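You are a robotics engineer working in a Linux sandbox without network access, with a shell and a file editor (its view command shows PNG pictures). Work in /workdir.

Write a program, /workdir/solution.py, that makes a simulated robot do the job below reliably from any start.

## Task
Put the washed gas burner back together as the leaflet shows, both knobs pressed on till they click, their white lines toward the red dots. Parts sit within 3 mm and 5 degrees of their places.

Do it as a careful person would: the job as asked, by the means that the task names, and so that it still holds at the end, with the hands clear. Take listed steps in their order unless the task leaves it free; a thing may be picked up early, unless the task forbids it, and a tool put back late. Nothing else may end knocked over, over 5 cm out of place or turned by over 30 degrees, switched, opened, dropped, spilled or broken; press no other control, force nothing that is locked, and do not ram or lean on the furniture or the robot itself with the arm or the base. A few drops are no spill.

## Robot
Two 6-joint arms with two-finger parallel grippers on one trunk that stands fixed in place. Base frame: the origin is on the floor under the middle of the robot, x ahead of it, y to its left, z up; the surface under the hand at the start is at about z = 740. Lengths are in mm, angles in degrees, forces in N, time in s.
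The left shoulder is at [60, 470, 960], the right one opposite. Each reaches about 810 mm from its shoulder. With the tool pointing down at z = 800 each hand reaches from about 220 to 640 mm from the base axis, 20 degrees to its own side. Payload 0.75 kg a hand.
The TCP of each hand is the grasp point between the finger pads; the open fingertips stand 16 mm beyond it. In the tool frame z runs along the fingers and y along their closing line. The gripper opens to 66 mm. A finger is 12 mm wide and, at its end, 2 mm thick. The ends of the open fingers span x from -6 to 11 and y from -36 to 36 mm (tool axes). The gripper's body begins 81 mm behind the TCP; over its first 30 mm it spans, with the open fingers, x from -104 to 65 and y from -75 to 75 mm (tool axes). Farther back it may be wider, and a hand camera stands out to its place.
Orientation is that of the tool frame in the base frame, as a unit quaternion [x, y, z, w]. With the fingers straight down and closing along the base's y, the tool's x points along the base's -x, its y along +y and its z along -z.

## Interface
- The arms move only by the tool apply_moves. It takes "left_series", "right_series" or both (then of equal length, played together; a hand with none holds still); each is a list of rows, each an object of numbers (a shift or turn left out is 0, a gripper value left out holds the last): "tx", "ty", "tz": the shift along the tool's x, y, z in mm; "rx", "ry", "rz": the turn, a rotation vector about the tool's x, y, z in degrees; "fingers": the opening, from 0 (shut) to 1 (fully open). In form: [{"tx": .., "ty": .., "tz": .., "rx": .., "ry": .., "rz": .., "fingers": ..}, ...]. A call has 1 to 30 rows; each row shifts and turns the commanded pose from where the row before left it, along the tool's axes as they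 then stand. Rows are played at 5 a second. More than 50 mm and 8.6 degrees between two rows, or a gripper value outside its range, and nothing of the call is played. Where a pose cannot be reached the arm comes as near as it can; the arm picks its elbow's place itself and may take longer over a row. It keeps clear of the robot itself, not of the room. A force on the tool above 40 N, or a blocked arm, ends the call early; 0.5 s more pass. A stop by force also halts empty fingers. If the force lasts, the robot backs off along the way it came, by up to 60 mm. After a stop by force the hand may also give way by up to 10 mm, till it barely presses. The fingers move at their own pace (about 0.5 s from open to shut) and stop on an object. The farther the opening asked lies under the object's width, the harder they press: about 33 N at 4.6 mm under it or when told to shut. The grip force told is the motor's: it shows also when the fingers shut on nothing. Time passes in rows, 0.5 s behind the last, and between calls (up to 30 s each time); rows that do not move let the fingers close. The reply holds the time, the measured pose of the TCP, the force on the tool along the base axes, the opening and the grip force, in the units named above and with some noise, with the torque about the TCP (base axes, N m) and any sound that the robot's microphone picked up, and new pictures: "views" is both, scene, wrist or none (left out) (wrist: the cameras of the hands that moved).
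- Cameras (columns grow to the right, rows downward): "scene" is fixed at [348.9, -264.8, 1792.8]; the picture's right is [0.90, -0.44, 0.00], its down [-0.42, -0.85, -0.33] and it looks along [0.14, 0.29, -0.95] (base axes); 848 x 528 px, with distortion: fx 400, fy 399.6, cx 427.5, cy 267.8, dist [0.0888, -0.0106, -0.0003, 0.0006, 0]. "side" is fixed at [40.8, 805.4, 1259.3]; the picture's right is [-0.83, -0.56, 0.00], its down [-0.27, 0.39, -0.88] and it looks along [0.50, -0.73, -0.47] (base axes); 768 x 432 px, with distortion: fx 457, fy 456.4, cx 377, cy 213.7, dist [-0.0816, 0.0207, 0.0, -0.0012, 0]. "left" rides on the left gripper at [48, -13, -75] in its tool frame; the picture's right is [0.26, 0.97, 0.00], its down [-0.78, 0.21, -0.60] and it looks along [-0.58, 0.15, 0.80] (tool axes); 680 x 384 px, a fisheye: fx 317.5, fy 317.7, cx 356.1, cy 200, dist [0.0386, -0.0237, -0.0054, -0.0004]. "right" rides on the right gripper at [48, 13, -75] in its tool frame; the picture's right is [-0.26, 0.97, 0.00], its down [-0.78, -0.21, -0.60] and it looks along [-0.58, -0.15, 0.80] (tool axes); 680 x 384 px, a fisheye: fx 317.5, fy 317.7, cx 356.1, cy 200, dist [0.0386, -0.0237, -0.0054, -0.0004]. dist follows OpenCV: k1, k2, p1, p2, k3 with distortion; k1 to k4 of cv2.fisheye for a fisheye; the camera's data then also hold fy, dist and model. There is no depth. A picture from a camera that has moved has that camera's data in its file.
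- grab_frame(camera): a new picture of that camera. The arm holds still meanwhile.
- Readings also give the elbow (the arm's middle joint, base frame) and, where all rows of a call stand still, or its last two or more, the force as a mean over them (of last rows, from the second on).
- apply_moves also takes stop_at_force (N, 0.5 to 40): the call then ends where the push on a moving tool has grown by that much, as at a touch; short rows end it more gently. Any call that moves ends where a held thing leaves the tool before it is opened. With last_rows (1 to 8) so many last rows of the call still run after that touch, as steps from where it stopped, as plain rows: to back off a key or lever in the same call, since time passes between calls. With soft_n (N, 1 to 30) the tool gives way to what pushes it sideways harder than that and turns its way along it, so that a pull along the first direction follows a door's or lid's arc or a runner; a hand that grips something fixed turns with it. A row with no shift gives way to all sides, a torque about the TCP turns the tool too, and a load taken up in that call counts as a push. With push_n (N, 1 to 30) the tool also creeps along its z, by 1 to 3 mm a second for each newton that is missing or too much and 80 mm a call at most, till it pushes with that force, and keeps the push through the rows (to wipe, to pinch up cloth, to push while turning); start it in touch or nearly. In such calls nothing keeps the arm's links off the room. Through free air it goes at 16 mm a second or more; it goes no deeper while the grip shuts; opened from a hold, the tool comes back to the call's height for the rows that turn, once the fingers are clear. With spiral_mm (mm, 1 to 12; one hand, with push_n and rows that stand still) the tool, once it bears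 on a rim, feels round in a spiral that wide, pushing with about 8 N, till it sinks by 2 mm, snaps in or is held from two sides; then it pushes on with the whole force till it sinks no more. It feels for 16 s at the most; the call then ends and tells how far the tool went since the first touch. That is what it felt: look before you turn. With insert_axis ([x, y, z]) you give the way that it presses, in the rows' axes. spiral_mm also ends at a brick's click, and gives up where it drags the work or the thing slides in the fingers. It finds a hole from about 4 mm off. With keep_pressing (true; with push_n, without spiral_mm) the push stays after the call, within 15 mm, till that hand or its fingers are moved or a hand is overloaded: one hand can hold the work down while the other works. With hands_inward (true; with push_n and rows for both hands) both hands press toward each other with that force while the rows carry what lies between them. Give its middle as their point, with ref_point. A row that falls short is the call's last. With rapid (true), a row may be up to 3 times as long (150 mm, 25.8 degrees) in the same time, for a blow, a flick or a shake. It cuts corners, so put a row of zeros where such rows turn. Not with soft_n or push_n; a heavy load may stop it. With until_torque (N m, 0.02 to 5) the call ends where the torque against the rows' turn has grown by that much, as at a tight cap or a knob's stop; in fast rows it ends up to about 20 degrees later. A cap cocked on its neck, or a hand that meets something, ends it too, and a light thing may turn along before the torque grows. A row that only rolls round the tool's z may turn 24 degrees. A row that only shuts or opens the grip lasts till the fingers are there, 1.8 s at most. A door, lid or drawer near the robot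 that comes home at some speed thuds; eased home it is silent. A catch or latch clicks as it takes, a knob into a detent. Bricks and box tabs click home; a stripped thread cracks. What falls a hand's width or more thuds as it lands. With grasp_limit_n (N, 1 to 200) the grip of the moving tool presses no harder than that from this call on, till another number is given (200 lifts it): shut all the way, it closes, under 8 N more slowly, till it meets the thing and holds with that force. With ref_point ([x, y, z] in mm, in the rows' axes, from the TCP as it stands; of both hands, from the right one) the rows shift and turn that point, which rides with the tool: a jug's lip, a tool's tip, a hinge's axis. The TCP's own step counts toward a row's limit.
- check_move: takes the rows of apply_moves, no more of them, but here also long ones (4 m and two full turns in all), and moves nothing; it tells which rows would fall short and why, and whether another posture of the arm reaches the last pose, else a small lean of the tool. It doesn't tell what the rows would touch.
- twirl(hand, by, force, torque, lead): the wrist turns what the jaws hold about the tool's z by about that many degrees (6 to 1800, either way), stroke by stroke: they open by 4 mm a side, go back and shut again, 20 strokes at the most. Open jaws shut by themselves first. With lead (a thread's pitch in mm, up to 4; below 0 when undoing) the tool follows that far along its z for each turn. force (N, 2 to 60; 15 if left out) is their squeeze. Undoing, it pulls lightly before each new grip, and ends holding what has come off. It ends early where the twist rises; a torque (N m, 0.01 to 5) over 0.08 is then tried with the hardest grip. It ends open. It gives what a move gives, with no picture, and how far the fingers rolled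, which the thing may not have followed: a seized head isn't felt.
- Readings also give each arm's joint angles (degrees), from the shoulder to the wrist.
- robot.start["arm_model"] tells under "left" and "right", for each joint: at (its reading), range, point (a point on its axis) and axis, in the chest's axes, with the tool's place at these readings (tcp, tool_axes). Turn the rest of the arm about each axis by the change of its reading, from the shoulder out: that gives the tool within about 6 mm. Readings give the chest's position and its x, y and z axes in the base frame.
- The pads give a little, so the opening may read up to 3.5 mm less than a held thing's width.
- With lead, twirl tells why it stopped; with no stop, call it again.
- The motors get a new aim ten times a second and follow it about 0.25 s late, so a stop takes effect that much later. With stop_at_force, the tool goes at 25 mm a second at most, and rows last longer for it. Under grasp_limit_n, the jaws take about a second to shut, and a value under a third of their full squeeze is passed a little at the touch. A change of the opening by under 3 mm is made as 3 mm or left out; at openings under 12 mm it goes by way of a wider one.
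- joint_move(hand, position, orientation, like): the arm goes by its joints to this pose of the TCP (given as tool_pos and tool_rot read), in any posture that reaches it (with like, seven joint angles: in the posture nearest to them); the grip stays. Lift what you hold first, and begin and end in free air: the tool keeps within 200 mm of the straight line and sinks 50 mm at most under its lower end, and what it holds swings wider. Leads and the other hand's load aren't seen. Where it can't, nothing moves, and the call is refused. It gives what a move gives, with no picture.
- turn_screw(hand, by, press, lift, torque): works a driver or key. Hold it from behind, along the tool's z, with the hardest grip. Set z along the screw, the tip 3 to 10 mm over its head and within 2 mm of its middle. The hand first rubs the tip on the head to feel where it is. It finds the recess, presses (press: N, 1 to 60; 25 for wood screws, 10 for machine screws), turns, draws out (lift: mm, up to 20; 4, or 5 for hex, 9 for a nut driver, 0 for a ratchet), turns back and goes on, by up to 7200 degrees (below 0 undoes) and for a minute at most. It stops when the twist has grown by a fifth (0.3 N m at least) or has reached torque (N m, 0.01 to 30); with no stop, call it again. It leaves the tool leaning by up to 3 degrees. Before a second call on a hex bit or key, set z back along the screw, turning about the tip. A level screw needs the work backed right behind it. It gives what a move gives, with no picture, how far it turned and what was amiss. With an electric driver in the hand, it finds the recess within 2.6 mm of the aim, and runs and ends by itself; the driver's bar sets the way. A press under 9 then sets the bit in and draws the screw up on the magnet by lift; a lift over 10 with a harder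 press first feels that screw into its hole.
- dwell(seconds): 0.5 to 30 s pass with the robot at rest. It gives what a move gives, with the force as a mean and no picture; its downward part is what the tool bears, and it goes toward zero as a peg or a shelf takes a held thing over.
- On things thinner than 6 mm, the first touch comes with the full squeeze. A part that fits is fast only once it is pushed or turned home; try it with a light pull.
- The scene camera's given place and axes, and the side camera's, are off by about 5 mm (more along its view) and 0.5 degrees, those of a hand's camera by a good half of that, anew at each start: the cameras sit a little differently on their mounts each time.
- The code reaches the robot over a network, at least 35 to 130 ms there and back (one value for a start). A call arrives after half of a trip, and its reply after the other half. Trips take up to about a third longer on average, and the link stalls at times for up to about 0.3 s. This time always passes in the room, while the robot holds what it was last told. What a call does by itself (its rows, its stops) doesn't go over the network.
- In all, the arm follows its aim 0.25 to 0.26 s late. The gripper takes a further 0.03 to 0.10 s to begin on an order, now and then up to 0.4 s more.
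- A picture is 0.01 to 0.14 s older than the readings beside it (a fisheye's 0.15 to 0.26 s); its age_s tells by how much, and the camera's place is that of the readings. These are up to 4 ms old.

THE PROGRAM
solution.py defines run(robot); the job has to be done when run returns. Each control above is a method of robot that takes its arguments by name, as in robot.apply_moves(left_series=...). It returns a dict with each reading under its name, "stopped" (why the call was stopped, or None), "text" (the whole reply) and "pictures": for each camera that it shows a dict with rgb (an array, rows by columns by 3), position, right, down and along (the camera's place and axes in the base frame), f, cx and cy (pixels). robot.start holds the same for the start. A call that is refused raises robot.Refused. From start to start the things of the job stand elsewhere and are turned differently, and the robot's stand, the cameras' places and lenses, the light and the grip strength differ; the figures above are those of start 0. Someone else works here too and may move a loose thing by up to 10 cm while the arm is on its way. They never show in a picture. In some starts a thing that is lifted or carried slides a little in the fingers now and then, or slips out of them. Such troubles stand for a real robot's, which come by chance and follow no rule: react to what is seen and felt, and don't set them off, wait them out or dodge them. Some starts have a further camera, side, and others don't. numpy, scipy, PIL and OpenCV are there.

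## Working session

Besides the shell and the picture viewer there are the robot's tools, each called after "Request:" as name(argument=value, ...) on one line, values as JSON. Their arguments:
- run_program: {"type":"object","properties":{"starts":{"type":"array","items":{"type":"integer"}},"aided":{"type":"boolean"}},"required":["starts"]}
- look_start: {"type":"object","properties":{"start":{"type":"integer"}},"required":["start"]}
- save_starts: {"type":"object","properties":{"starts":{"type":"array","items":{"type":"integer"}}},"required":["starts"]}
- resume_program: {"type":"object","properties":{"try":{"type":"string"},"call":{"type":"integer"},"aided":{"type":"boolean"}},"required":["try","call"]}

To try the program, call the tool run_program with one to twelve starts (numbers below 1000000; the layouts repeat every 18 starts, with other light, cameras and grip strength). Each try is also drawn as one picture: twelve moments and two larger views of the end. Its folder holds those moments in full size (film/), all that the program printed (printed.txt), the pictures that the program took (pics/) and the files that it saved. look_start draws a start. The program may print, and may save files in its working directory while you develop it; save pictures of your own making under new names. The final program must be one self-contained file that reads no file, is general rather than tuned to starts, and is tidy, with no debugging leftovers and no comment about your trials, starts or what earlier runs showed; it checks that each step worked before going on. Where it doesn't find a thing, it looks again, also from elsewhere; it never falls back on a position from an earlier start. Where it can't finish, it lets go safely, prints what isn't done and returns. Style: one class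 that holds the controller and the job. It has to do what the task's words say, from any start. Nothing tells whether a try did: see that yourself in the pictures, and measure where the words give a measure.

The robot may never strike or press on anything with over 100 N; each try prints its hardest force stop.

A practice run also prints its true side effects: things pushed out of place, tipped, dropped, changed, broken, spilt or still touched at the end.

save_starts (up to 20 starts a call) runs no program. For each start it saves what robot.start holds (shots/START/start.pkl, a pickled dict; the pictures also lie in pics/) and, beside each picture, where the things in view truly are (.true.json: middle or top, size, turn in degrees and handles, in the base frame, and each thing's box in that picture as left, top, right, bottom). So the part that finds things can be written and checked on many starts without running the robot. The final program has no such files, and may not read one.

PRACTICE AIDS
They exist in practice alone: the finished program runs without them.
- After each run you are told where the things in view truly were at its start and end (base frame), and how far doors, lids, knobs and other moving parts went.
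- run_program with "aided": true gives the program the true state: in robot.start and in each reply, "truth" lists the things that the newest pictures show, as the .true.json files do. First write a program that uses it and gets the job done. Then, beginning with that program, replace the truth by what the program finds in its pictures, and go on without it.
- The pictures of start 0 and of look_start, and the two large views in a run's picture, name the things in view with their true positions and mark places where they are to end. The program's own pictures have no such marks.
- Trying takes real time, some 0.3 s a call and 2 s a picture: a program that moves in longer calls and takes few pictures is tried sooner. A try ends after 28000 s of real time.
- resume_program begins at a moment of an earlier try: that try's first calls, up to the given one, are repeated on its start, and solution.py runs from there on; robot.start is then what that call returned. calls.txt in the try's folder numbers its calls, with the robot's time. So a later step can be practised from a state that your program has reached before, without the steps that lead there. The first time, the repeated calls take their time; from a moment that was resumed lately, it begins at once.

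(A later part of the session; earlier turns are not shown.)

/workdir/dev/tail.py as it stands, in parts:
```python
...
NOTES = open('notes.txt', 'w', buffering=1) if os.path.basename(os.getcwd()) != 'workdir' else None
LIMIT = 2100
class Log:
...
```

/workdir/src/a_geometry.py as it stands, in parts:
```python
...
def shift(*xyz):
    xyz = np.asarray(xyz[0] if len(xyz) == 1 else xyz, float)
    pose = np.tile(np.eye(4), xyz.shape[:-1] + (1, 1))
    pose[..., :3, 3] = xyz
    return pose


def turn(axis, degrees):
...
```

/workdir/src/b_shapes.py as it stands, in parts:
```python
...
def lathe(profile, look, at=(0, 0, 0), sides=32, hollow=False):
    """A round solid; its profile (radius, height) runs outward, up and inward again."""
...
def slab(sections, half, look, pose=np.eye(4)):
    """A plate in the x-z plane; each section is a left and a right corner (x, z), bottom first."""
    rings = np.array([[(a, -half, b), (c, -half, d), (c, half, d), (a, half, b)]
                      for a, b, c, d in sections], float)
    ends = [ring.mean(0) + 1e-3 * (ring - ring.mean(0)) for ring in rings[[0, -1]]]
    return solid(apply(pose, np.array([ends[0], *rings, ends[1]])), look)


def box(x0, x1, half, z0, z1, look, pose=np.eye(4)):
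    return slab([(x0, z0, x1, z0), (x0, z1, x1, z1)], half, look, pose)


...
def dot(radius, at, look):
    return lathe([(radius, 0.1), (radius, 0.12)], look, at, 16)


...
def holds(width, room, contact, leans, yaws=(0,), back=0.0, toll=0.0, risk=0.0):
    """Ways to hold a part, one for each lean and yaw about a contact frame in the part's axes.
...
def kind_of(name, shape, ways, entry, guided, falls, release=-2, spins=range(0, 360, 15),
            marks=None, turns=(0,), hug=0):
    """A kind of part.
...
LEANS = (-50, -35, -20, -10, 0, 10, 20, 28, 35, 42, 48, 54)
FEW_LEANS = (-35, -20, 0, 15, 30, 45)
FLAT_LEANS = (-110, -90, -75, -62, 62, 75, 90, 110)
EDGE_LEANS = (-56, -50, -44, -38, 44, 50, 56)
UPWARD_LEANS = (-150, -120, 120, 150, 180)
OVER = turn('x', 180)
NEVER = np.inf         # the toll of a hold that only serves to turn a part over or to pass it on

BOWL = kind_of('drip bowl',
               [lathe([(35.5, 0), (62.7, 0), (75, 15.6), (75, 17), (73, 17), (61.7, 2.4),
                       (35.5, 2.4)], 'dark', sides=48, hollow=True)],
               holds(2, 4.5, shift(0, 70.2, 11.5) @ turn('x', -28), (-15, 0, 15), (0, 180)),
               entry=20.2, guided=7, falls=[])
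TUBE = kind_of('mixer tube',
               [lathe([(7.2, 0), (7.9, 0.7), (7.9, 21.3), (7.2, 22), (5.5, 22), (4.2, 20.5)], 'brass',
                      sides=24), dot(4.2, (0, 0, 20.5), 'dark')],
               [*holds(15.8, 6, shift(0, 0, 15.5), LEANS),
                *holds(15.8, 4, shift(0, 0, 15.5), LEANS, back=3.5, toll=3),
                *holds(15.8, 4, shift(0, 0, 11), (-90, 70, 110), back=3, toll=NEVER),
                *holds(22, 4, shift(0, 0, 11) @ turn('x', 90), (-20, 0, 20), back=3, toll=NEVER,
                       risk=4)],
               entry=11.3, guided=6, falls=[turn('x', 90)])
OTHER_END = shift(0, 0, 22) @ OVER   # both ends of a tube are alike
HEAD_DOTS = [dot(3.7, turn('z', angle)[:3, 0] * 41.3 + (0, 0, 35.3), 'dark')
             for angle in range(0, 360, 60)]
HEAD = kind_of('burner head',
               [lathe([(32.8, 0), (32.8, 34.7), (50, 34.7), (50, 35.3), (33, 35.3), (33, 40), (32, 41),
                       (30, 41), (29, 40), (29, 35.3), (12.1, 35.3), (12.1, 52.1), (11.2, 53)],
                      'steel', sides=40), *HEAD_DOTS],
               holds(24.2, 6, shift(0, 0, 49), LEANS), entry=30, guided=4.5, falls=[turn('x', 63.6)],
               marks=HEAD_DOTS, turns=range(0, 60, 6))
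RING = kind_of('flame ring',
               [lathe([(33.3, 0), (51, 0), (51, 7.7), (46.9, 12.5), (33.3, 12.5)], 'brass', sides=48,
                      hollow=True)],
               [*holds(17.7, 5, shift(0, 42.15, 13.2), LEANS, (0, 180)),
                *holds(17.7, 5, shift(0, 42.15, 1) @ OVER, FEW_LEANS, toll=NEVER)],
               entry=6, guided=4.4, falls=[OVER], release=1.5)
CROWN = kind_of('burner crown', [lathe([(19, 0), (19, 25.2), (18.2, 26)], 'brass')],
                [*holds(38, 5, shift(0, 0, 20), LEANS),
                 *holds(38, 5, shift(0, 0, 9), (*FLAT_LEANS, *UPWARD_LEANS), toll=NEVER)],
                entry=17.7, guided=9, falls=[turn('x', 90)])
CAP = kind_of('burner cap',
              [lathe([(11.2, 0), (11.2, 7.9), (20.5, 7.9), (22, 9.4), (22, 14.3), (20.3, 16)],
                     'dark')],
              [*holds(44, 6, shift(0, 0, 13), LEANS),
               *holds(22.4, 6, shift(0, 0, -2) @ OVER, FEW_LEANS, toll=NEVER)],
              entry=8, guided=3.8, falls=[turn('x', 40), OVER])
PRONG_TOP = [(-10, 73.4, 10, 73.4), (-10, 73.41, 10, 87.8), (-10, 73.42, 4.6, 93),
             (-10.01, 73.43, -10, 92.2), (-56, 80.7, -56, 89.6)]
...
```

```bash
cd /workdir; python - <<'E'
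f='src/b_shapes.py'; s=open(f).read()
i=s.index("BOWL = kind_of(")
s=s[:i]+'''BOWL = kind_of(
    'drip bowl',
    [lathe([(35.5, 0), (62.7, 0), (75, 15.6), (75, 17), (73, 17), (61.7, 2.4), (35.5, 2.4)], 'dark',
           sides=48, hollow=True)],
    holds(2, 4.5, shift(0, 70.2, 11.5) @ turn('x', -28), (-15, 0, 15), (0, 180)),
    entry=20.2, guided=7, falls=[])

TUBE = kind_of(
    'mixer tube',
    [lathe([(7.2, 0), (7.9, 0.7), (7.9, 21.3), (7.2, 22), (5.5, 22), (4.2, 20.5)], 'brass',
           sides=24), dot(4.2, (0, 0, 20.5), 'dark')],
    [*holds(15.8, 6, shift(0, 0, 15.5), LEANS),
     *holds(15.8, 4, shift(0, 0, 15.5), LEANS, back=3.5, toll=3),
     *holds(15.8, 4, shift(0, 0, 11), (-90, 70, 110), back=3, toll=NEVER),
     *holds(22, 4, shift(0, 0, 11) @ turn('x', 90), (-20, 0, 20), back=3, toll=NEVER, risk=4)],
    entry=11.3, guided=6, falls=[turn('x', 90)])
OTHER_END = shift(0, 0, 22) @ OVER   # both ends of a tube are alike

HEAD_DOTS = [dot(3.7, turn('z', angle)[:3, 0] * 41.3 + (0, 0, 35.3), 'dark')
             for angle in range(0, 360, 60)]
HEAD = kind_of(
    'burner head',
    [lathe([(32.8, 0), (32.8, 34.7), (50, 34.7), (50, 35.3), (33, 35.3), (33, 40), (32, 41),
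            (30, 41), (29, 40), (29, 35.3), (12.1, 35.3), (12.1, 52.1), (11.2, 53)], 'steel',
           sides=40), *HEAD_DOTS],
    holds(24.2, 6, shift(0, 0, 49), LEANS),
    entry=30, guided=4.5, falls=[turn('x', 63.6)], marks=HEAD_DOTS, turns=range(0, 60, 6))

RING = kind_of(
    'flame ring',
    [lathe([(33.3, 0), (51, 0), (51, 7.7), (46.9, 12.5), (33.3, 12.5)], 'brass', sides=48,
           hollow=True)],
    [*holds(17.7, 5, shift(0, 42.15, 13.2), LEANS, (0, 180)),
     *holds(17.7, 5, shift(0, 42.15, 1) @ OVER, FEW_LEANS, toll=NEVER)],
    entry=6, guided=4.4, falls=[OVER], release=1.5)

CROWN = kind_of(
    'burner crown',
    [lathe([(19, 0), (19, 25.2), (18.2, 26)], 'brass')],
    [*holds(38, 5, shift(0, 0, 20), LEANS),
     *holds(38, 5, shift(0, 0, 9), (*FLAT_LEANS, *UPWARD_LEANS), toll=NEVER)],
    entry=17.7, guided=9, falls=[turn('x', 90)])

CAP = kind_of(
    'burner cap',
    [lathe([(11.2, 0), (11.2, 7.9), (20.5, 7.9), (22, 9.4), (22, 14.3), (20.3, 16)], 'dark')],
    [*holds(44, 6, shift(0, 0, 13), LEANS),
     *holds(22.4, 6, shift(0, 0, -2) @ OVER, FEW_LEANS, toll=NEVER)],
    entry=8, guided=3.8, falls=[turn('x', 40), OVER])

PRONG_TOP = [(-10, 73.4, 10, 73.4), (-10, 73.41, 10, 87.8), (-10, 73.42, 4.6, 93),
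             (-10.01, 73.43, -10, 92.2), (-56, 80.7, -56, 89.6)]
PRONG_ARM = shift(-10, 0, 82.8) @ turn('y', 2.9)
PRONG_FACES = turn('x', [90, -90]) @ shift(0, 0, 5.3)   # to take it when it lies flat
PRONG = kind_of(
    'pan prong',
    [slab([(-10, 0, 10, 0), *PRONG_TOP], 4.35, 'dark')],
    [*holds(8.7, 8, shift(0, 0, 42), LEANS + FLAT_LEANS, (180,)),
     *holds(8.7, 8, shift(0, 0, 42), LEANS + FLAT_LEANS, toll=3),
     *holds(8.7, 8, shift(0, 0, 62), LEANS + FLAT_LEANS, (180,), toll=3),
     *holds(8.7, 8, shift(-1, 0, 81), LEANS + FLAT_LEANS, (0, 180), toll=18, risk=3),
     *holds(8.7, 8, shift(-38, 0, 85), LEANS + FLAT_LEANS, (0, 180), toll=NEVER, risk=3),
     *holds(8.7, 8, shift(0, 0, 10), UPWARD_LEANS, (0, 180), toll=NEVER),
     *holds(20, 7, shift(0, 0, 40), EDGE_LEANS + FLAT_LEANS, (90, 270), toll=1),
     *holds(20, 7, shift(0, 0, 33), (38, *EDGE_LEANS, *FLAT_LEANS), (90, 270), toll=2),
     *holds(20, 7, shift(0, 0, 58), FLAT_LEANS, (90, 270), toll=4),
     *(way for z, face in product((8, 20, 33, 46, 59), PRONG_FACES)
       for way in holds(20, 4.5, shift(0, 0, z) @ face, FEW_LEANS, (90, 270), toll=9,
                        risk=10 - z / 20)),
     *(way for x, face in product((12, 24, 36), PRONG_FACES)
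       for way in holds(18.8 - 0.215 * x, 4.5, PRONG_ARM @ shift(-x, 0, 0) @ face, FEW_LEANS,
                        (0, 180), toll=NEVER, risk=11 + x / 10))],
    entry=17.4, guided=12, spins=[0], turns=range(-102, -77, 6), hug=3,
    falls=[*turn('x', [90, -90, 0, 45, -45]) @ turn('y', -60.3), *turn('y', [90, 183.2])],
    marks=[slab([(-10, 19, 10, 19), *PRONG_TOP], 4.35, 'dark')])

KNOB_LINE = [box(0.2, 12.8, 1.6, 24, 24.15, 'white')]
KNOB = kind_of(
    'knob',
    [lathe([(19, 0), (19, 4), (17, 7.2), (14.8, 7.2), (15, 21.1), (12.8, 24)], 'dark')],
    [*(way for lean in LEANS
       for way in holds(30.5, 6, shift(0, 0, 17), [lean], toll=(lean / 24) ** 6)),
     *holds(38, 5, shift(0, 0, 2), (*FLAT_LEANS, *UPWARD_LEANS), toll=NEVER)],
    entry=13.7, guided=9, falls=[turn('x', 103), OVER], release=-12)

KEYED = (PRONG, KNOB)   # these have to sit at one heading
'''
open(f,'w').write(s)
E
awk 'length>100 && !/#D$/ {print FILENAME": "FNR": "length": "$0}' src/*.py; python - <<'E'
import glob,numpy as np
def load(d):
    g={}; exec('\n'.join(open(f).read() for f in sorted(glob.glob(f'/workdir/{d}/[ab]_*.py'))),g); return g
a,b=load('src'),load('src_v11')
for k in 'BOWL TUBE HEAD RING CROWN CAP PRONG KNOB'.split():
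    x,y=a[k],b[k]
    print(k,np.allclose(x.grasps,y.grasps),np.allclose(x.points,y.points),all(np.allclose(p,q) for p,q in zip(x.fallen,y.fallen)),[(getattr(x,n),getattr(y,n)) for n in('entry','guided','release','hug') if getattr(x,n)!=getattr(y,n)],sum((h.width,h.opening,h.toll,h.risk,h.approach)!=(g.width,g.opening,g.toll,g.risk,g.approach) for h,g in zip(x.holds,y.holds)),np.allclose(x.upright,y.upright),len(x.marks),len(y.marks))
E
sed -i 's/^LIMIT = 2100/LIMIT = 3500/' dev/tail.py; python dev/build.py dev
```

```text
BOWL True True True [] 0 True 1 1
TUBE True True True [] 0 True 2 2
HEAD True True True [] 0 True 6 6
RING True True True [] 0 True 1 1
CROWN True True True [] 0 True 1 1
CAP True True True [] 0 True 1 1
PRONG True True True [] 40 True 1 1
KNOB True True True [] 0 True 1 1
dev 1990 lines
```

Request:
run_program(starts=[1003,1036,1107,1104,1115,1100], aided=true)

```text
start 1003: the program ran to its end; ended at 1420 s after 931 calls; force stops 0; side effects: none; picture: runs/030_start1003/film.png
truly, at the start (base frame, mm): boiling ring middle [461.0, -37.0, 791.0], turned -88.0 degrees; drip bowl middle [506.0, 223.0, 752.0], turned -88.0 degrees; mixer tube middle [483.0, 347.0, 755.0], turned -88.0 degrees; mixer tube middle [582.0, 322.0, 755.0], turned 89.0 degrees; burner head middle [325.0, 208.0, 770.0], turned 12.0 degrees; flame ring middle [361.0, -278.0, 750.0], turned -66.0 degrees; burner crown middle [449.0, -406.0, 757.0], turned 138.0 degrees; burner cap middle [484.0, -342.0, 752.0], turned -2.0 degrees; pan prong middle [524.0, -294.0, 790.0], turned -90.0 degrees; pan prong middle [584.0, -293.0, 790.0], turned -90.0 degrees; pan prong middle [525.0, -394.0, 790.0], turned -90.0 degrees; pan prong middle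 [585.0, -393.0, 790.0], turned -90.0 degrees; gas knob middle [356.0, 316.0, 756.0], turned -37.0 degrees; gas knob middle [435.0, 347.0, 756.0], turned 6.0 degrees; cream bowl tray middle [446.0, 251.0, 746.0], turned -88.0 degrees; cream prong tray middle [470.0, -354.0, 751.0], turned -90.0 degrees
truly, at the end (base frame, mm): boiling ring middle [461.0, -37.0, 791.0], turned -88.0 degrees; drip bowl middle [480.0, -37.0, 819.0], turned -40.0 degrees; mixer tube middle [480.0, -52.0, 841.0], turned 125.0 degrees; mixer tube middle [480.0, -22.0, 841.0], turned 34.0 degrees; burner head middle [480.0, -36.0, 848.0], turned 152.0 degrees; flame ring middle [481.0, -37.0, 864.0], turned -121.0 degrees; burner crown middle [480.0, -36.0, 870.0], turned 123.0 degrees; burner cap middle [481.0, -36.0, 884.0], turned 27.0 degrees; pan prong middle [534.0, -87.0, 856.0], turned -43.0 degrees; pan prong middle [428.0, 15.0, 856.0], turned 137.0 degrees; pan prong middle [429.0, -91.0, 856.0], turned -133.0 degrees; pan prong middle [531.0, 18.0, 856.0], turned 47.0 degrees; gas knob middle [340.0, 14.0, 822.0], turned -88.0 degrees; gas knob middle [344.0, -96.0, 822.0], turned -88.0 degrees; spray rose middle [590.0, -655.0, 754.0], turned -90.0 degrees; swirl ring middle [590.0, -730.0, 754.0], turned -90.0 degrees
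The burner is assembled.

start 1036: the program ran to its end; ended at 1481 s after 894 calls; force stops 0; side effects: none; picture: runs/030_start1036/film.png
truly, at the start (base frame, mm): boiling ring middle [450.0, -32.0, 791.0], turned -92.0 degrees; drip bowl middle [504.0, 220.0, 752.0], turned -91.0 degrees; mixer tube middle [486.0, 346.0, 755.0], turned -91.0 degrees; mixer tube middle [709.0, 258.0, 751.0], turned 172.0 degrees; burner head middle [320.0, 224.0, 770.0], turned 161.0 degrees; flame ring middle [427.0, -291.0, 750.0], turned -65.0 degrees; burner crown middle [317.0, -361.0, 757.0], turned -47.0 degrees; burner cap middle [414.0, -410.0, 752.0], turned -39.0 degrees; pan prong middle [512.0, -308.0, 790.0], turned -92.0 degrees; pan prong middle [572.0, -309.0, 790.0], turned -92.0 degrees; pan prong middle [510.0, -408.0, 790.0], turned -92.0 degrees; pan prong middle [570.0, -409.0, 790.0], turned -92.0 degrees; gas knob middle [330.0, 328.0, 756.0], turned -91.0 degrees; gas knob middle [391.0, 326.0, 756.0], turned 92.0 degrees; cream bowl tray middle [444.0, 251.0, 746.0], turned -91.0 degrees; cream prong tray middle [456.0, -366.0, 751.0], turned -92.0 degrees
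truly, at the end (base frame, mm): boiling ring middle [450.0, -32.0, 791.0], turned -92.0 degrees; drip bowl middle [470.0, -33.0, 819.0], turned -95.0 degrees; mixer tube middle [469.0, -48.0, 841.0], turned 99.0 degrees; mixer tube middle [470.0, -18.0, 841.0], turned 128.0 degrees; burner head middle [470.0, -32.0, 848.0], turned -62.0 degrees; flame ring middle [470.0, -32.0, 864.0], turned -80.0 degrees; burner crown middle [470.0, -32.0, 870.0], turned 162.0 degrees; burner cap middle [470.0, -31.0, 884.0], turned -71.0 degrees; pan prong middle [519.0, -86.0, 856.0], turned -47.0 degrees; pan prong middle [419.0, 21.0, 856.0], turned 133.0 degrees; pan prong middle [415.0, -84.0, 856.0], turned -137.0 degrees; pan prong middle [522.0, 17.0, 855.0], turned 43.0 degrees; gas knob middle [333.0, 27.0, 822.0], turned -92.0 degrees; gas knob middle [329.0, -83.0, 822.0], turned -94.0 degrees; spray rose middle [590.0, -655.0, 754.0], turned -90.0 degrees; cream prong tray middle [451.0, -368.0, 751.0], turned -91.0 degrees
The burner is assembled.

start 1107: the program ran to its end; ended at 1187 s after 802 calls; force stops 0; side effects: none; picture: runs/030_start1107/film.png
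truly, at the start (base frame, mm): boiling ring middle [443.0, -56.0, 791.0], turned -87.0 degrees; drip bowl middle [512.0, 224.0, 752.0], turned -92.0 degrees; mixer tube middle [443.0, 328.0, 755.0], turned -23.0 degrees; mixer tube middle [544.0, 104.0, 751.0], turned 113.0 degrees; burner head middle [348.0, 200.0, 770.0], turned -151.0 degrees; flame ring middle [340.0, -308.0, 750.0], turned -167.0 degrees; burner crown middle [447.0, -320.0, 757.0], turned 179.0 degrees; burner cap middle [347.0, -430.0, 752.0], turned -76.0 degrees; pan prong middle [505.0, -312.0, 790.0], turned -93.0 degrees; pan prong middle [565.0, -315.0, 790.0], turned -93.0 degrees; pan prong middle [501.0, -412.0, 790.0], turned -93.0 degrees; pan prong middle [561.0, -415.0, 790.0], turned -93.0 degrees; gas knob middle [340.0, 334.0, 756.0], turned -92.0 degrees; gas knob middle [394.0, 335.0, 756.0], turned -100.0 degrees; cream bowl tray middle [453.0, 256.0, 746.0], turned -92.0 degrees; cream prong tray middle [447.0, -370.0, 751.0], turned -93.0 degrees
truly, at the end (base frame, mm): boiling ring middle [443.0, -56.0, 791.0], turned -87.0 degrees; drip bowl middle [462.0, -56.0, 819.0], turned -136.0 degrees; mixer tube middle [463.0, -70.0, 841.0], turned 90.0 degrees; mixer tube middle [461.0, -40.0, 841.0], turned 146.0 degrees; burner head middle [462.0, -55.0, 848.0], turned -14.0 degrees; flame ring middle [461.0, -55.0, 864.0], turned 122.0 degrees; burner crown middle [462.0, -55.0, 870.0], turned -133.0 degrees; burner cap middle [463.0, -55.0, 884.0], turned 92.0 degrees; pan prong middle [517.0, -104.0, 856.0], turned -42.0 degrees; pan prong middle [413.0, -110.0, 856.0], turned -132.0 degrees; pan prong middle [512.0, 0.0, 856.0], turned 48.0 degrees; pan prong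 middle [407.0, -5.0, 856.0], turned 138.0 degrees; gas knob middle [321.0, -7.0, 822.0], turned -87.0 degrees; gas knob middle [327.0, -117.0, 822.0], turned -87.0 degrees; spray rose middle [590.0, -655.0, 754.0], turned -90.0 degrees; cream prong tray middle [447.0, -370.0, 751.0], turned -93.0 degrees
The burner is assembled.

start 1104: the program ran to its end; ended at 1385 s after 854 calls; force stops 0; side effects: none; picture: runs/030_start1104/film.png
truly, at the start (base frame, mm): boiling ring middle [470.0, -47.0, 791.0], turned -92.0 degrees; drip bowl middle [526.0, 225.0, 752.0], turned -12.0 degrees; mixer tube middle [329.0, 289.0, 755.0], turned -115.0 degrees; mixer tube middle [538.0, 343.0, 755.0], turned -92.0 degrees; burner head middle [343.0, 200.0, 770.0], turned -92.0 degrees; flame ring middle [393.0, -275.0, 750.0], turned -94.0 degrees; burner crown middle [461.0, -424.0, 757.0], turned 176.0 degrees; burner cap middle [376.0, -401.0, 752.0], turned -176.0 degrees; pan prong middle [505.0, -270.0, 790.0], turned -90.0 degrees; pan prong middle [565.0, -270.0, 790.0], turned -90.0 degrees; pan prong middle [505.0, -370.0, 790.0], turned -90.0 degrees; pan prong middle [565.0, -370.0, 790.0], turned -90.0 degrees; gas knob middle [322.0, 331.0, 756.0], turned -92.0 degrees; gas knob middle [394.0, 328.0, 756.0], turned -92.0 degrees; cream bowl tray middle [435.0, 252.0, 746.0], turned -92.0 degrees; cream prong tray middle [450.0, -330.0, 751.0], turned -90.0 degrees
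truly, at the end (base frame, mm): boiling ring middle [470.0, -48.0, 791.0], turned -92.0 degrees; drip bowl middle [490.0, -49.0, 819.0], turned -116.0 degrees; mixer tube middle [490.0, -33.0, 841.0], turned -70.0 degrees; mixer tube middle [489.0, -63.0, 841.0], turned 127.0 degrees; burner head middle [489.0, -47.0, 848.0], turned 132.0 degrees; flame ring middle [490.0, -48.0, 864.0], turned -154.0 degrees; burner crown middle [489.0, -47.0, 870.0], turned 161.0 degrees; burner cap middle [489.0, -48.0, 884.0], turned 108.0 degrees; pan prong middle [540.0, -102.0, 856.0], turned -46.0 degrees; pan prong middle [438.0, 5.0, 856.0], turned 133.0 degrees; pan prong middle [436.0, -99.0, 856.0], turned -137.0 degrees; pan prong middle [543.0, 3.0, 856.0], turned 43.0 degrees; gas knob middle [353.0, 11.0, 822.0], turned -92.0 degrees; gas knob middle [350.0, -99.0, 822.0], turned -93.0 degrees; spray rose middle [590.0, -655.0, 754.0], turned -90.0 degrees; swirl ring middle [590.0, -730.0, 754.0], turned -90.0 degrees
The burner is assembled.

start 1115: the program ran to its end; ended at 1933 s after 1016 calls; force stops 0; side effects: none; picture: runs/030_start1115/film.png
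truly, at the start (base frame, mm): boiling ring middle [470.0, -37.0, 791.0], turned -85.0 degrees; drip bowl middle [530.0, 218.0, 752.0], turned 165.0 degrees; mixer tube middle [387.0, 295.0, 755.0], turned 111.0 degrees; mixer tube middle [690.0, 222.0, 751.0], turned 28.0 degrees; burner head middle [321.0, 201.0, 770.0], turned -86.0 degrees; flame ring middle [362.0, -313.0, 750.0], turned -87.0 degrees; burner crown middle [400.0, -429.0, 757.0], turned -97.0 degrees; burner cap middle [450.0, -214.0, 753.0], turned 31.0 degrees; pan prong middle [505.0, -270.0, 790.0], turned -90.0 degrees; pan prong middle [565.0, -270.0, 790.0], turned -90.0 degrees; pan prong middle [505.0, -370.0, 790.0], turned -90.0 degrees; pan prong middle [565.0, -371.0, 790.0], turned -90.0 degrees; gas knob middle [325.0, 325.0, 756.0], turned -60.0 degrees; gas knob middle [410.0, 347.0, 756.0], turned -93.0 degrees; cream bowl tray middle [449.0, 270.0, 746.0], turned -93.0 degrees; cream prong tray middle [450.0, -330.0, 751.0], turned -90.0 degrees
truly, at the end (base frame, mm): boiling ring middle [470.0, -37.0, 791.0], turned -85.0 degrees; drip bowl middle [489.0, -36.0, 819.0], turned -158.0 degrees; mixer tube middle [491.0, -51.0, 841.0], turned -108.0 degrees; mixer tube middle [488.0, -21.0, 841.0], turned -11.0 degrees; burner head middle [489.0, -36.0, 848.0], turned 50.0 degrees; flame ring middle [490.0, -36.0, 864.0], turned -142.0 degrees; burner crown middle [490.0, -35.0, 870.0], turned 43.0 degrees; burner cap middle [490.0, -35.0, 884.0], turned -114.0 degrees; pan prong middle [545.0, -82.0, 855.0], turned -40.0 degrees; pan prong middle [432.0, 13.0, 856.0], turned 141.0 degrees; pan prong middle [441.0, -92.0, 856.0], turned -130.0 degrees; pan prong middle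 [537.0, 20.0, 856.0], turned 50.0 degrees; gas knob middle [347.0, 7.0, 822.0], turned -85.0 degrees; gas knob middle [356.0, -102.0, 822.0], turned -86.0 degrees; spray rose middle [590.0, -655.0, 754.0], turned -90.0 degrees; swirl ring middle [590.0, -730.0, 754.0], turned -90.0 degrees
The burner is assembled.

start 1100: the program ran to its end; ended at 1269 s after 799 calls; force stops 0; side effects: none; picture: runs/030_start1100/film.png
truly, at the start (base frame, mm): boiling ring middle [539.0, -57.0, 791.0], turned -93.0 degrees; drip bowl middle [621.0, 218.0, 752.0], turned -87.0 degrees; mixer tube middle [595.0, 342.0, 755.0], turned -87.0 degrees; mixer tube middle [634.0, 365.0, 755.0], turned -122.0 degrees; burner head middle [440.0, 163.0, 770.0], turned -145.0 degrees; flame ring middle [439.0, -278.0, 750.0], turned -62.0 degrees; burner crown middle [542.0, -426.0, 757.0], turned -117.0 degrees; burner cap middle [554.0, -301.0, 752.0], turned 43.0 degrees; pan prong middle [605.0, -270.0, 790.0], turned -90.0 degrees; pan prong middle [665.0, -270.0, 790.0], turned -90.0 degrees; pan prong middle [605.0, -370.0, 790.0], turned -90.0 degrees; pan prong middle [665.0, -370.0, 790.0], turned -90.0 degrees; gas knob middle [416.0, 321.0, 756.0], turned 101.0 degrees; gas knob middle [513.0, 318.0, 756.0], turned -87.0 degrees; cream prong tray middle [550.0, -330.0, 751.0], turned -90.0 degrees; cream bowl tray middle [560.0, 245.0, 746.0], turned -87.0 degrees
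truly, at the end (base frame, mm): boiling ring middle [539.0, -57.0, 791.0], turned -93.0 degrees; drip bowl middle [558.0, -58.0, 819.0], turned -89.0 degrees; mixer tube middle [557.0, -73.0, 841.0], turned 160.0 degrees; mixer tube middle [558.0, -42.0, 841.0], turned -114.0 degrees; burner head middle [558.0, -58.0, 848.0], turned -63.0 degrees; flame ring middle [558.0, -58.0, 864.0], turned -172.0 degrees; burner crown middle [558.0, -58.0, 870.0], turned 180.0 degrees; burner cap middle [559.0, -57.0, 884.0], turned 86.0 degrees; pan prong middle [607.0, -113.0, 856.0], turned -48.0 degrees; pan prong middle [612.0, -9.0, 855.0], turned 42.0 degrees; pan prong middle [504.0, -107.0, 856.0], turned -138.0 degrees; pan prong middle [509.0, -4.0, 855.0], turned 132.0 degrees; gas knob middle [423.0, 4.0, 822.0], turned -94.0 degrees; gas knob middle [417.0, -106.0, 822.0], turned -93.0 degrees
The burner is assembled.
```

```bash
cd /workdir; dev/s 030 | cut -c1-200; cat runs/030_start1115/printed.txt | cut -c1-300; cd dev; python seated3.py 030 | tail -30
```

```text
== 030_start1003
[cp prepared @246] [cp 0 @306] [cp 1 @362] [cp 2 @427] [cp 3 @477]  293 516 SETBACK the flame ring slipped out of the hand
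[cp 4 @583] [cp 5 @626] [cp 6 @676] [cp 7 @783] [cp 8 @860] [cp 9 @1053] [cp 10 @1232]  865 1297 !! ['heard: snap']
[cp 11 @1301]  902 1349 !! ['heard: snap']
[cp 12 @1353] 
== 030_start1036
[cp prepared @236] [cp 0 @303] [cp 1 @358] [cp 2 @432] [cp 3 @488] [cp 4 @540] [cp 5 @594] [cp 6 @641] [cp 7 @715] [cp 8 @792] [cp 9 @1024] [cp 10 @1252]  821 1329 !! ['heard: snap']
[cp 11 @1333]  857 1376 !! ['heard: snap']
[cp 12 @1380] 
== 030_start1100
[cp prepared @179] [cp 0 @251] [cp 1 @301] [cp 2 @368] [cp 3 @424]  259 463 SETBACK the flame ring slipped out of the hand
[cp 4 @526] [cp 5 @582] [cp 6 @622] [cp 7 @710] [cp 8 @776] [cp 9 @906] [cp 10 @1065]  722 1127 !! ['heard: snap']
[cp 11 @1130]  766 1186 !! ['heard: snap']
[cp 12 @1190] 
== 030_start1104
[cp prepared @207] [cp 0 @273] [cp 1 @352] [cp 2 @400] [cp 3 @457] [cp 4 @512] [cp 5 @558] [cp 6 @601] [cp 7 @694] [cp 8 @764] [cp 9 @959] [cp 10 @1170]  778 1234 !! ['heard: snap']
[cp 11 @1237]  817 1282 !! ['heard: snap']
[cp 12 @1286] 
== 030_start1107
[cp prepared @203] [cp 0 @267] [cp 1 @337] [cp 2 @406] [cp 3 @457] [cp 4 @507] [cp 5 @550] [cp 6 @597] [cp 7 @688] [cp 8 @755] [cp 9 @954] [cp 10 @1034]  739 1092 !! ['heard: snap']
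[cp 11 @1096]  779 1141 !! ['heard: snap']
[cp 12 @1145] 
== 030_start1115
[cp prepared @758] [cp 0 @820]  267 844 SETBACK the mixer tube slipped out of the hand
[cp 1 @914] [cp 2 @977] [cp 3 @1030] [cp 4 @1082] [cp 5 @1133] [cp 6 @1219] [cp 7 @1306] [cp 8 @1387] [cp 9 @1575] [cp 10 @1744]  944 1806 !! ['heard: snap']
[cp 11 @1810]  983 1855 !! ['heard: snap']
[cp 12 @1859] 
The burner is assembled.
(0, 0) 1003 1 4 8.7 42 [-23.0, -0.2, 46.0] 0 8.4 [-23.0, -0.2, 46.0] 0 -0.1 -1.0
(0, 0) 1003 2 169 20 40 [-23.6, 1.4, 46.0] 2 7.0 [-23.7, -0.0, 46.0] 0 0.5 -0.1
(0, 0) 1036 1 4 8.7 42 [-23.3, 0.5, 46.0] 0 8.9 [-23.3, 0.5, 46.0] 0 0.1 -0.2
(0, 0) 1104 2 169 20 40 [-23.4, -1.7, 47.0] 4 8.6 [-23.5, 1.2, 46.0] 0 -0.1 -0.2
(0, 0) 1115 1 4 8.7 42 [-22.8, 0.1, 46.0] 0 7.8 [-23.6, -0.5, 46.0] 0 -0.1 -0.9
(0, 0) 1115 3 169 20 40 [-23.9, -0.9, 46.0] 0 6.0 [-23.1, -0.2, 46.0] 0 -0.8 0.0
(0, 0) 1003 0 168 20 40 [-24.2, -1.8, 46.0] 2 8.0 [-24.2, -0.4, 46.0] 1 -0.3 -0.9
(0, 0) 1100 0 168 20 40 [-23.3, 2.3, 46.0] 2 11.5 [-24.5, -0.6, 46.0] 1 -0.6 -1.1
(0, 0) 1104 0 168 20 40 [-23.7, 1.5, 46.0] 0 6.3 [-24.4, 0.7, 46.0] 1 -0.4 -1.0
(0, 0) 1104 1 4 8.7 42 [-24.0, 1.2, 46.0] 0 12.8 [-24.7, 0.5, 46.0] 1 -0.0 -0.9
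(0, 0) 1107 2 169 20 40 [-23.8, 1.3, 46.0] 2 8.0 [-23.9, -0.2, 46.0] 1 -0.5 -0.7
(0, 0) 1107 3 2 8.7 42 [-22.7, 0.5, 46.0] 0 8.4 [-23.5, -0.2, 46.0] 1 -0.6 -0.9
(0, 0) 1036 0 154 20 40 [-23.6, -1.4, 47.0] 2 7.5 [-25.1, -0.0, 46.0] 2 0.2 -2.2
(0, 0) 1036 3 153 20 40 [-23.0, 0.2, 47.0] 1 9.9 [-24.4, 0.2, 46.0] 2 -0.1 -1.8
(0, 0) 1100 1 5 8.7 42 [-23.5, 0.2, 46.0] 1 8.3 [-24.9, 0.1, 46.0] 2 -0.0 -0.5
(0, 0) 1107 0 168 20 40 [-24.5, 0.2, 46.0] 1 6.9 [-24.5, 0.2, 46.0] 2 0.0 -1.9
(0, 0) 1107 1 4 8.7 42 [-24.1, 0.2, 46.0] 1 7.6 [-24.1, 0.2, 46.0] 2 -0.1 -1.5
(0, 0) 1115 2 169 20 40 [-22.7, -0.5, 47.0] 0 6.1 [-24.9, -1.0, 46.0] 2 0.5 -2.1
(0, 0) 1115 0 168 20 40 [-23.2, -0.8, 46.0] 1 6.1 [-24.6, -0.7, 46.0] 3 -0.0 -2.7
(0, 0) 1100 2 181 20 33 [-23.1, -0.1, 46.0] 1 8.5 [-25.4, 1.9, 46.0] 4 -0.1 -4.5
(0, 0) 1100 3 169 20 40 [-22.0, -0.8, 47.0] 2 6.7 [-24.8, -0.9, 46.0] 4 0.4 -4.0
```

```bash
cd /workdir; for s in 1115 1036 1003 1104; do echo == $s; grep -E "MOVE|inserted|felt" runs/030_start$s/notes.txt | sed 's/  */ /g; s/ q \[.*//' | awk '{ if ($3=="MOVE") printf "\n%s", $0; else printf " %s", substr($3,1,1)}' | tail -n +2 | cut -c1-100 | awk '{printf "%s | ", $0} END {print ""}' | sed 's/MOVE //g; s/pan //g; s/burner //g; s/mixer //g'; done
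```

```text
== 1115
 214 774 drip bowl _pick left 4.95 47 28.00 |  229 794 drip bowl _put left 3.75 47 28.00 i |  253 825 tube _pick left 4.47 46 35.00 |  276 872 tube _pick left 4.48 207 35.00 |  290 890 tube _put left 3.61 207 35.00 i |  314 926 tube _pick left 4.31 215 35.00 |  329 947 tube _put left 3.34 215 35.00 i i |  360 981 head _pick left 1.96 44 35.00 |  375 998 head _put left 1.54 44 35.00 i |  407 1047 flame ring _pick right 3.12 474 28.00 |  421 1065 flame ring _put right 2.34 474 28.00 i |  438 1088 crown _pick right 3.46 162 20.00 |  452 1106 crown _put right 3.07 162 20.00 i |  476 1139 cap _pick right 11.90 138 10.00 |  490 1157 cap _set_down right 7.82 138 10.00 |  504 1178 cap _pick right 3.80 181 28.00 |  518 1197 cap _put right 3.28 181 28.00 i |  539 1236 prong _pick right 4.43 168 38.00 |  568 1269 prong _put right 2.31 168 38.00 i |  593 1314 prong _pick right 0.22 4 0.00 |  630 1354 prong _put right 0.10 4 0.00 i i |  662 1392 prong _pick right 20.28 125 10.00 |  685 1416 prong _pass left 17.14 59 110.00 |  711 1464 prong _pass right 12.84 143 150.00 |  736 1509 prong _pass left 8.52 169 44.00 |  762 1550 prong _put left 2.72 169 44.00 i |  787 1592 prong _pick right 12.94 45 10.00 |  816 1620 prong _pass left 12.77 147 120.00 |  842 1669 prong _pass right 8.36 169 44.00 |  870 1712 prong _put right 2.80 169 44.00 i i |  905 1760 knob _pick left 3.60 164 20.00 |  920 1777 knob _put left 3.40 164 20.00 i |  951 1818 knob _pick left 1.12 119 0.00 |  965 1834 knob _put left 1.50 119 0.00 i | 
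== 1036
 78 258 drip bowl _pick left 8.09 47 28.00 |  93 278 drip bowl _put left 7.36 47 28.00 i |  116 309 tube _pick left 4.19 199 35.00 |  132 330 tube _put left 3.85 199 35.00 i |  156 367 tube _pick left 4.95 215 35.00 |  171 390 tube _put left 3.28 215 35.00 i i i |  214 437 head _pick left 1.82 43 35.00 |  230 456 head _put left 1.41 43 35.00 i |  262 505 flame ring _pick right 2.88 421 10.00 |  276 521 flame ring _put right 2.84 421 10.00 i |  292 546 crown _pick right 3.57 48 20.00 |  306 563 crown _put right 2.99 48 20.00 i |  331 601 cap _pick right 3.71 150 20.00 |  345 619 cap _put right 3.53 150 20.00 i |  365 659 prong _pick right 8.53 154 44.00 |  393 688 prong _put right 5.38 154 44.00 i |  418 722 prong _pick right 0.08 4 0.00 |  453 757 prong _put right 0.01 4 0.00 i i |  485 798 prong _pick right 19.24 122 20.00 |  508 823 prong _pass left 15.85 182 50.00 |  537 878 prong _pass right 14.50 147 120.00 |  562 929 prong _pass left 8.04 153 38.00 |  593 976 prong _put left 3.81 153 38.00 i i i f |  634 1040 prong _pick right 12.11 45 10.00 |  664 1070 prong _pass left 12.01 147 120.00 |  691 1120 prong _pass right 7.65 153 38.00 |  722 1170 prong _put right 2.53 153 38.00 i i i f |  758 1230 prong _put right 1.91 153 38.00 i |  784 1275 knob _pick left 2.76 164 20.00 |  799 1297 knob _put left 2.53 164 20.00 i |  828 1341 knob _pick left 0.91 119 0.00 |  842 1356 knob _put left 1.05 119 0.00 i | 
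== 1003
 87 264 drip bowl _pick left 8.53 46 28.00 |  101 281 drip bowl _put left 12.25 46 28.00 i |  126 312 tube _pick left 4.53 198 35.00 |  141 329 tube _put left 3.74 198 35.00 i i |  174 369 tube _pick left 4.15 144 20.00 |  189 388 tube _put left 3.89 144 20.00 i i i f |  230 431 head _pick left 1.80 45 35.00 |  246 447 head _put left 1.36 45 35.00 i |  277 494 flame ring _pick right 2.80 163 20.00 |  292 513 flame ring _put right 2.62 163 20.00 |  302 540 flame ring _pick right 2.83 154 20.00 |  318 565 flame ring _put right 2.44 154 20.00 i |  336 589 crown _pick right 3.30 148 20.00 |  351 605 crown _put right 3.05 148 20.00 i |  374 632 cap _pick right 3.71 144 20.00 |  388 646 cap _put right 3.37 144 20.00 i i |  419 694 prong _pick right 5.10 168 38.00 |  449 726 prong _put right 2.58 168 38.00 i i i |  499 792 prong _pick right 0.12 4 0.00 |  536 828 prong _put right 0.04 4 0.00 i i |  568 866 prong _pick right 20.70 103 10.00 |  593 893 prong _pass left 17.53 59 110.00 |  620 942 prong _pass right 13.24 143 150.00 |  646 988 prong _pass left 8.94 169 44.00 |  672 1028 prong _put left 3.55 169 44.00 i |  699 1069 prong _pick right 12.32 45 10.00 |  728 1095 prong _pass left 12.18 147 120.00 |  755 1144 prong _pass right 7.80 153 38.00 |  786 1190 prong _put right 3.07 153 38.00 i i i f |  829 1254 knob _pick left 3.88 58 20.00 |  843 1272 knob _put left 3.24 58 20.00 i |  871 1308 knob _pick left 0.99 118 0.00 |  886 1330 knob _put left 1.07 118 0.00 i | 
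== 1104
 72 226 drip bowl _pick left 13.63 104 28.00 |  86 243 drip bowl _put left 4.09 104 28.00 i |  113 279 tube _pick left 4.45 198 35.00 |  129 305 tube _put left 4.02 198 35.00 i i i f |  171 359 tube _pick left 5.16 186 28.00 |  186 379 tube _put left 3.44 186 28.00 i |  207 404 head _pick left 2.20 195 35.00 |  222 424 head _put left 1.53 195 35.00 i |  252 474 flame ring _pick right 2.88 153 20.00 |  266 493 flame ring _put right 2.66 153 20.00 i |  284 518 crown _pick right 3.54 148 20.00 |  299 536 crown _put right 3.25 148 20.00 i |  321 564 cap _pick right 3.70 70 20.00 |  335 580 cap _put right 3.60 70 20.00 i |  355 620 prong _pick right 5.16 168 38.00 |  384 656 prong _put right 3.31 168 38.00 i |  409 703 prong _pick right 0.11 4 0.00 |  446 742 prong _put right 0.05 4 0.00 i |  468 770 prong _pick right 19.89 125 10.00 |  490 792 prong _pass left 16.78 59 110.00 |  516 839 prong _pass right 12.49 143 150.00 |  542 885 prong _pass left 8.18 169 44.00 |  571 932 prong _put left 2.86 169 44.00 i |  597 976 prong _pick right 12.08 45 10.00 |  627 1004 prong _pass left 11.98 147 120.00 |  652 1052 prong _pass right 7.63 153 38.00 |  683 1100 prong _put right 2.49 153 38.00 i i i f i f |  745 1192 knob _pick left 3.31 163 20.00 |  759 1209 knob _put left 2.63 163 20.00 i |  784 1244 knob _pick left 1.04 119 0.00 |  798 1260 knob _put left 1.09 119 0.00 i | 
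```

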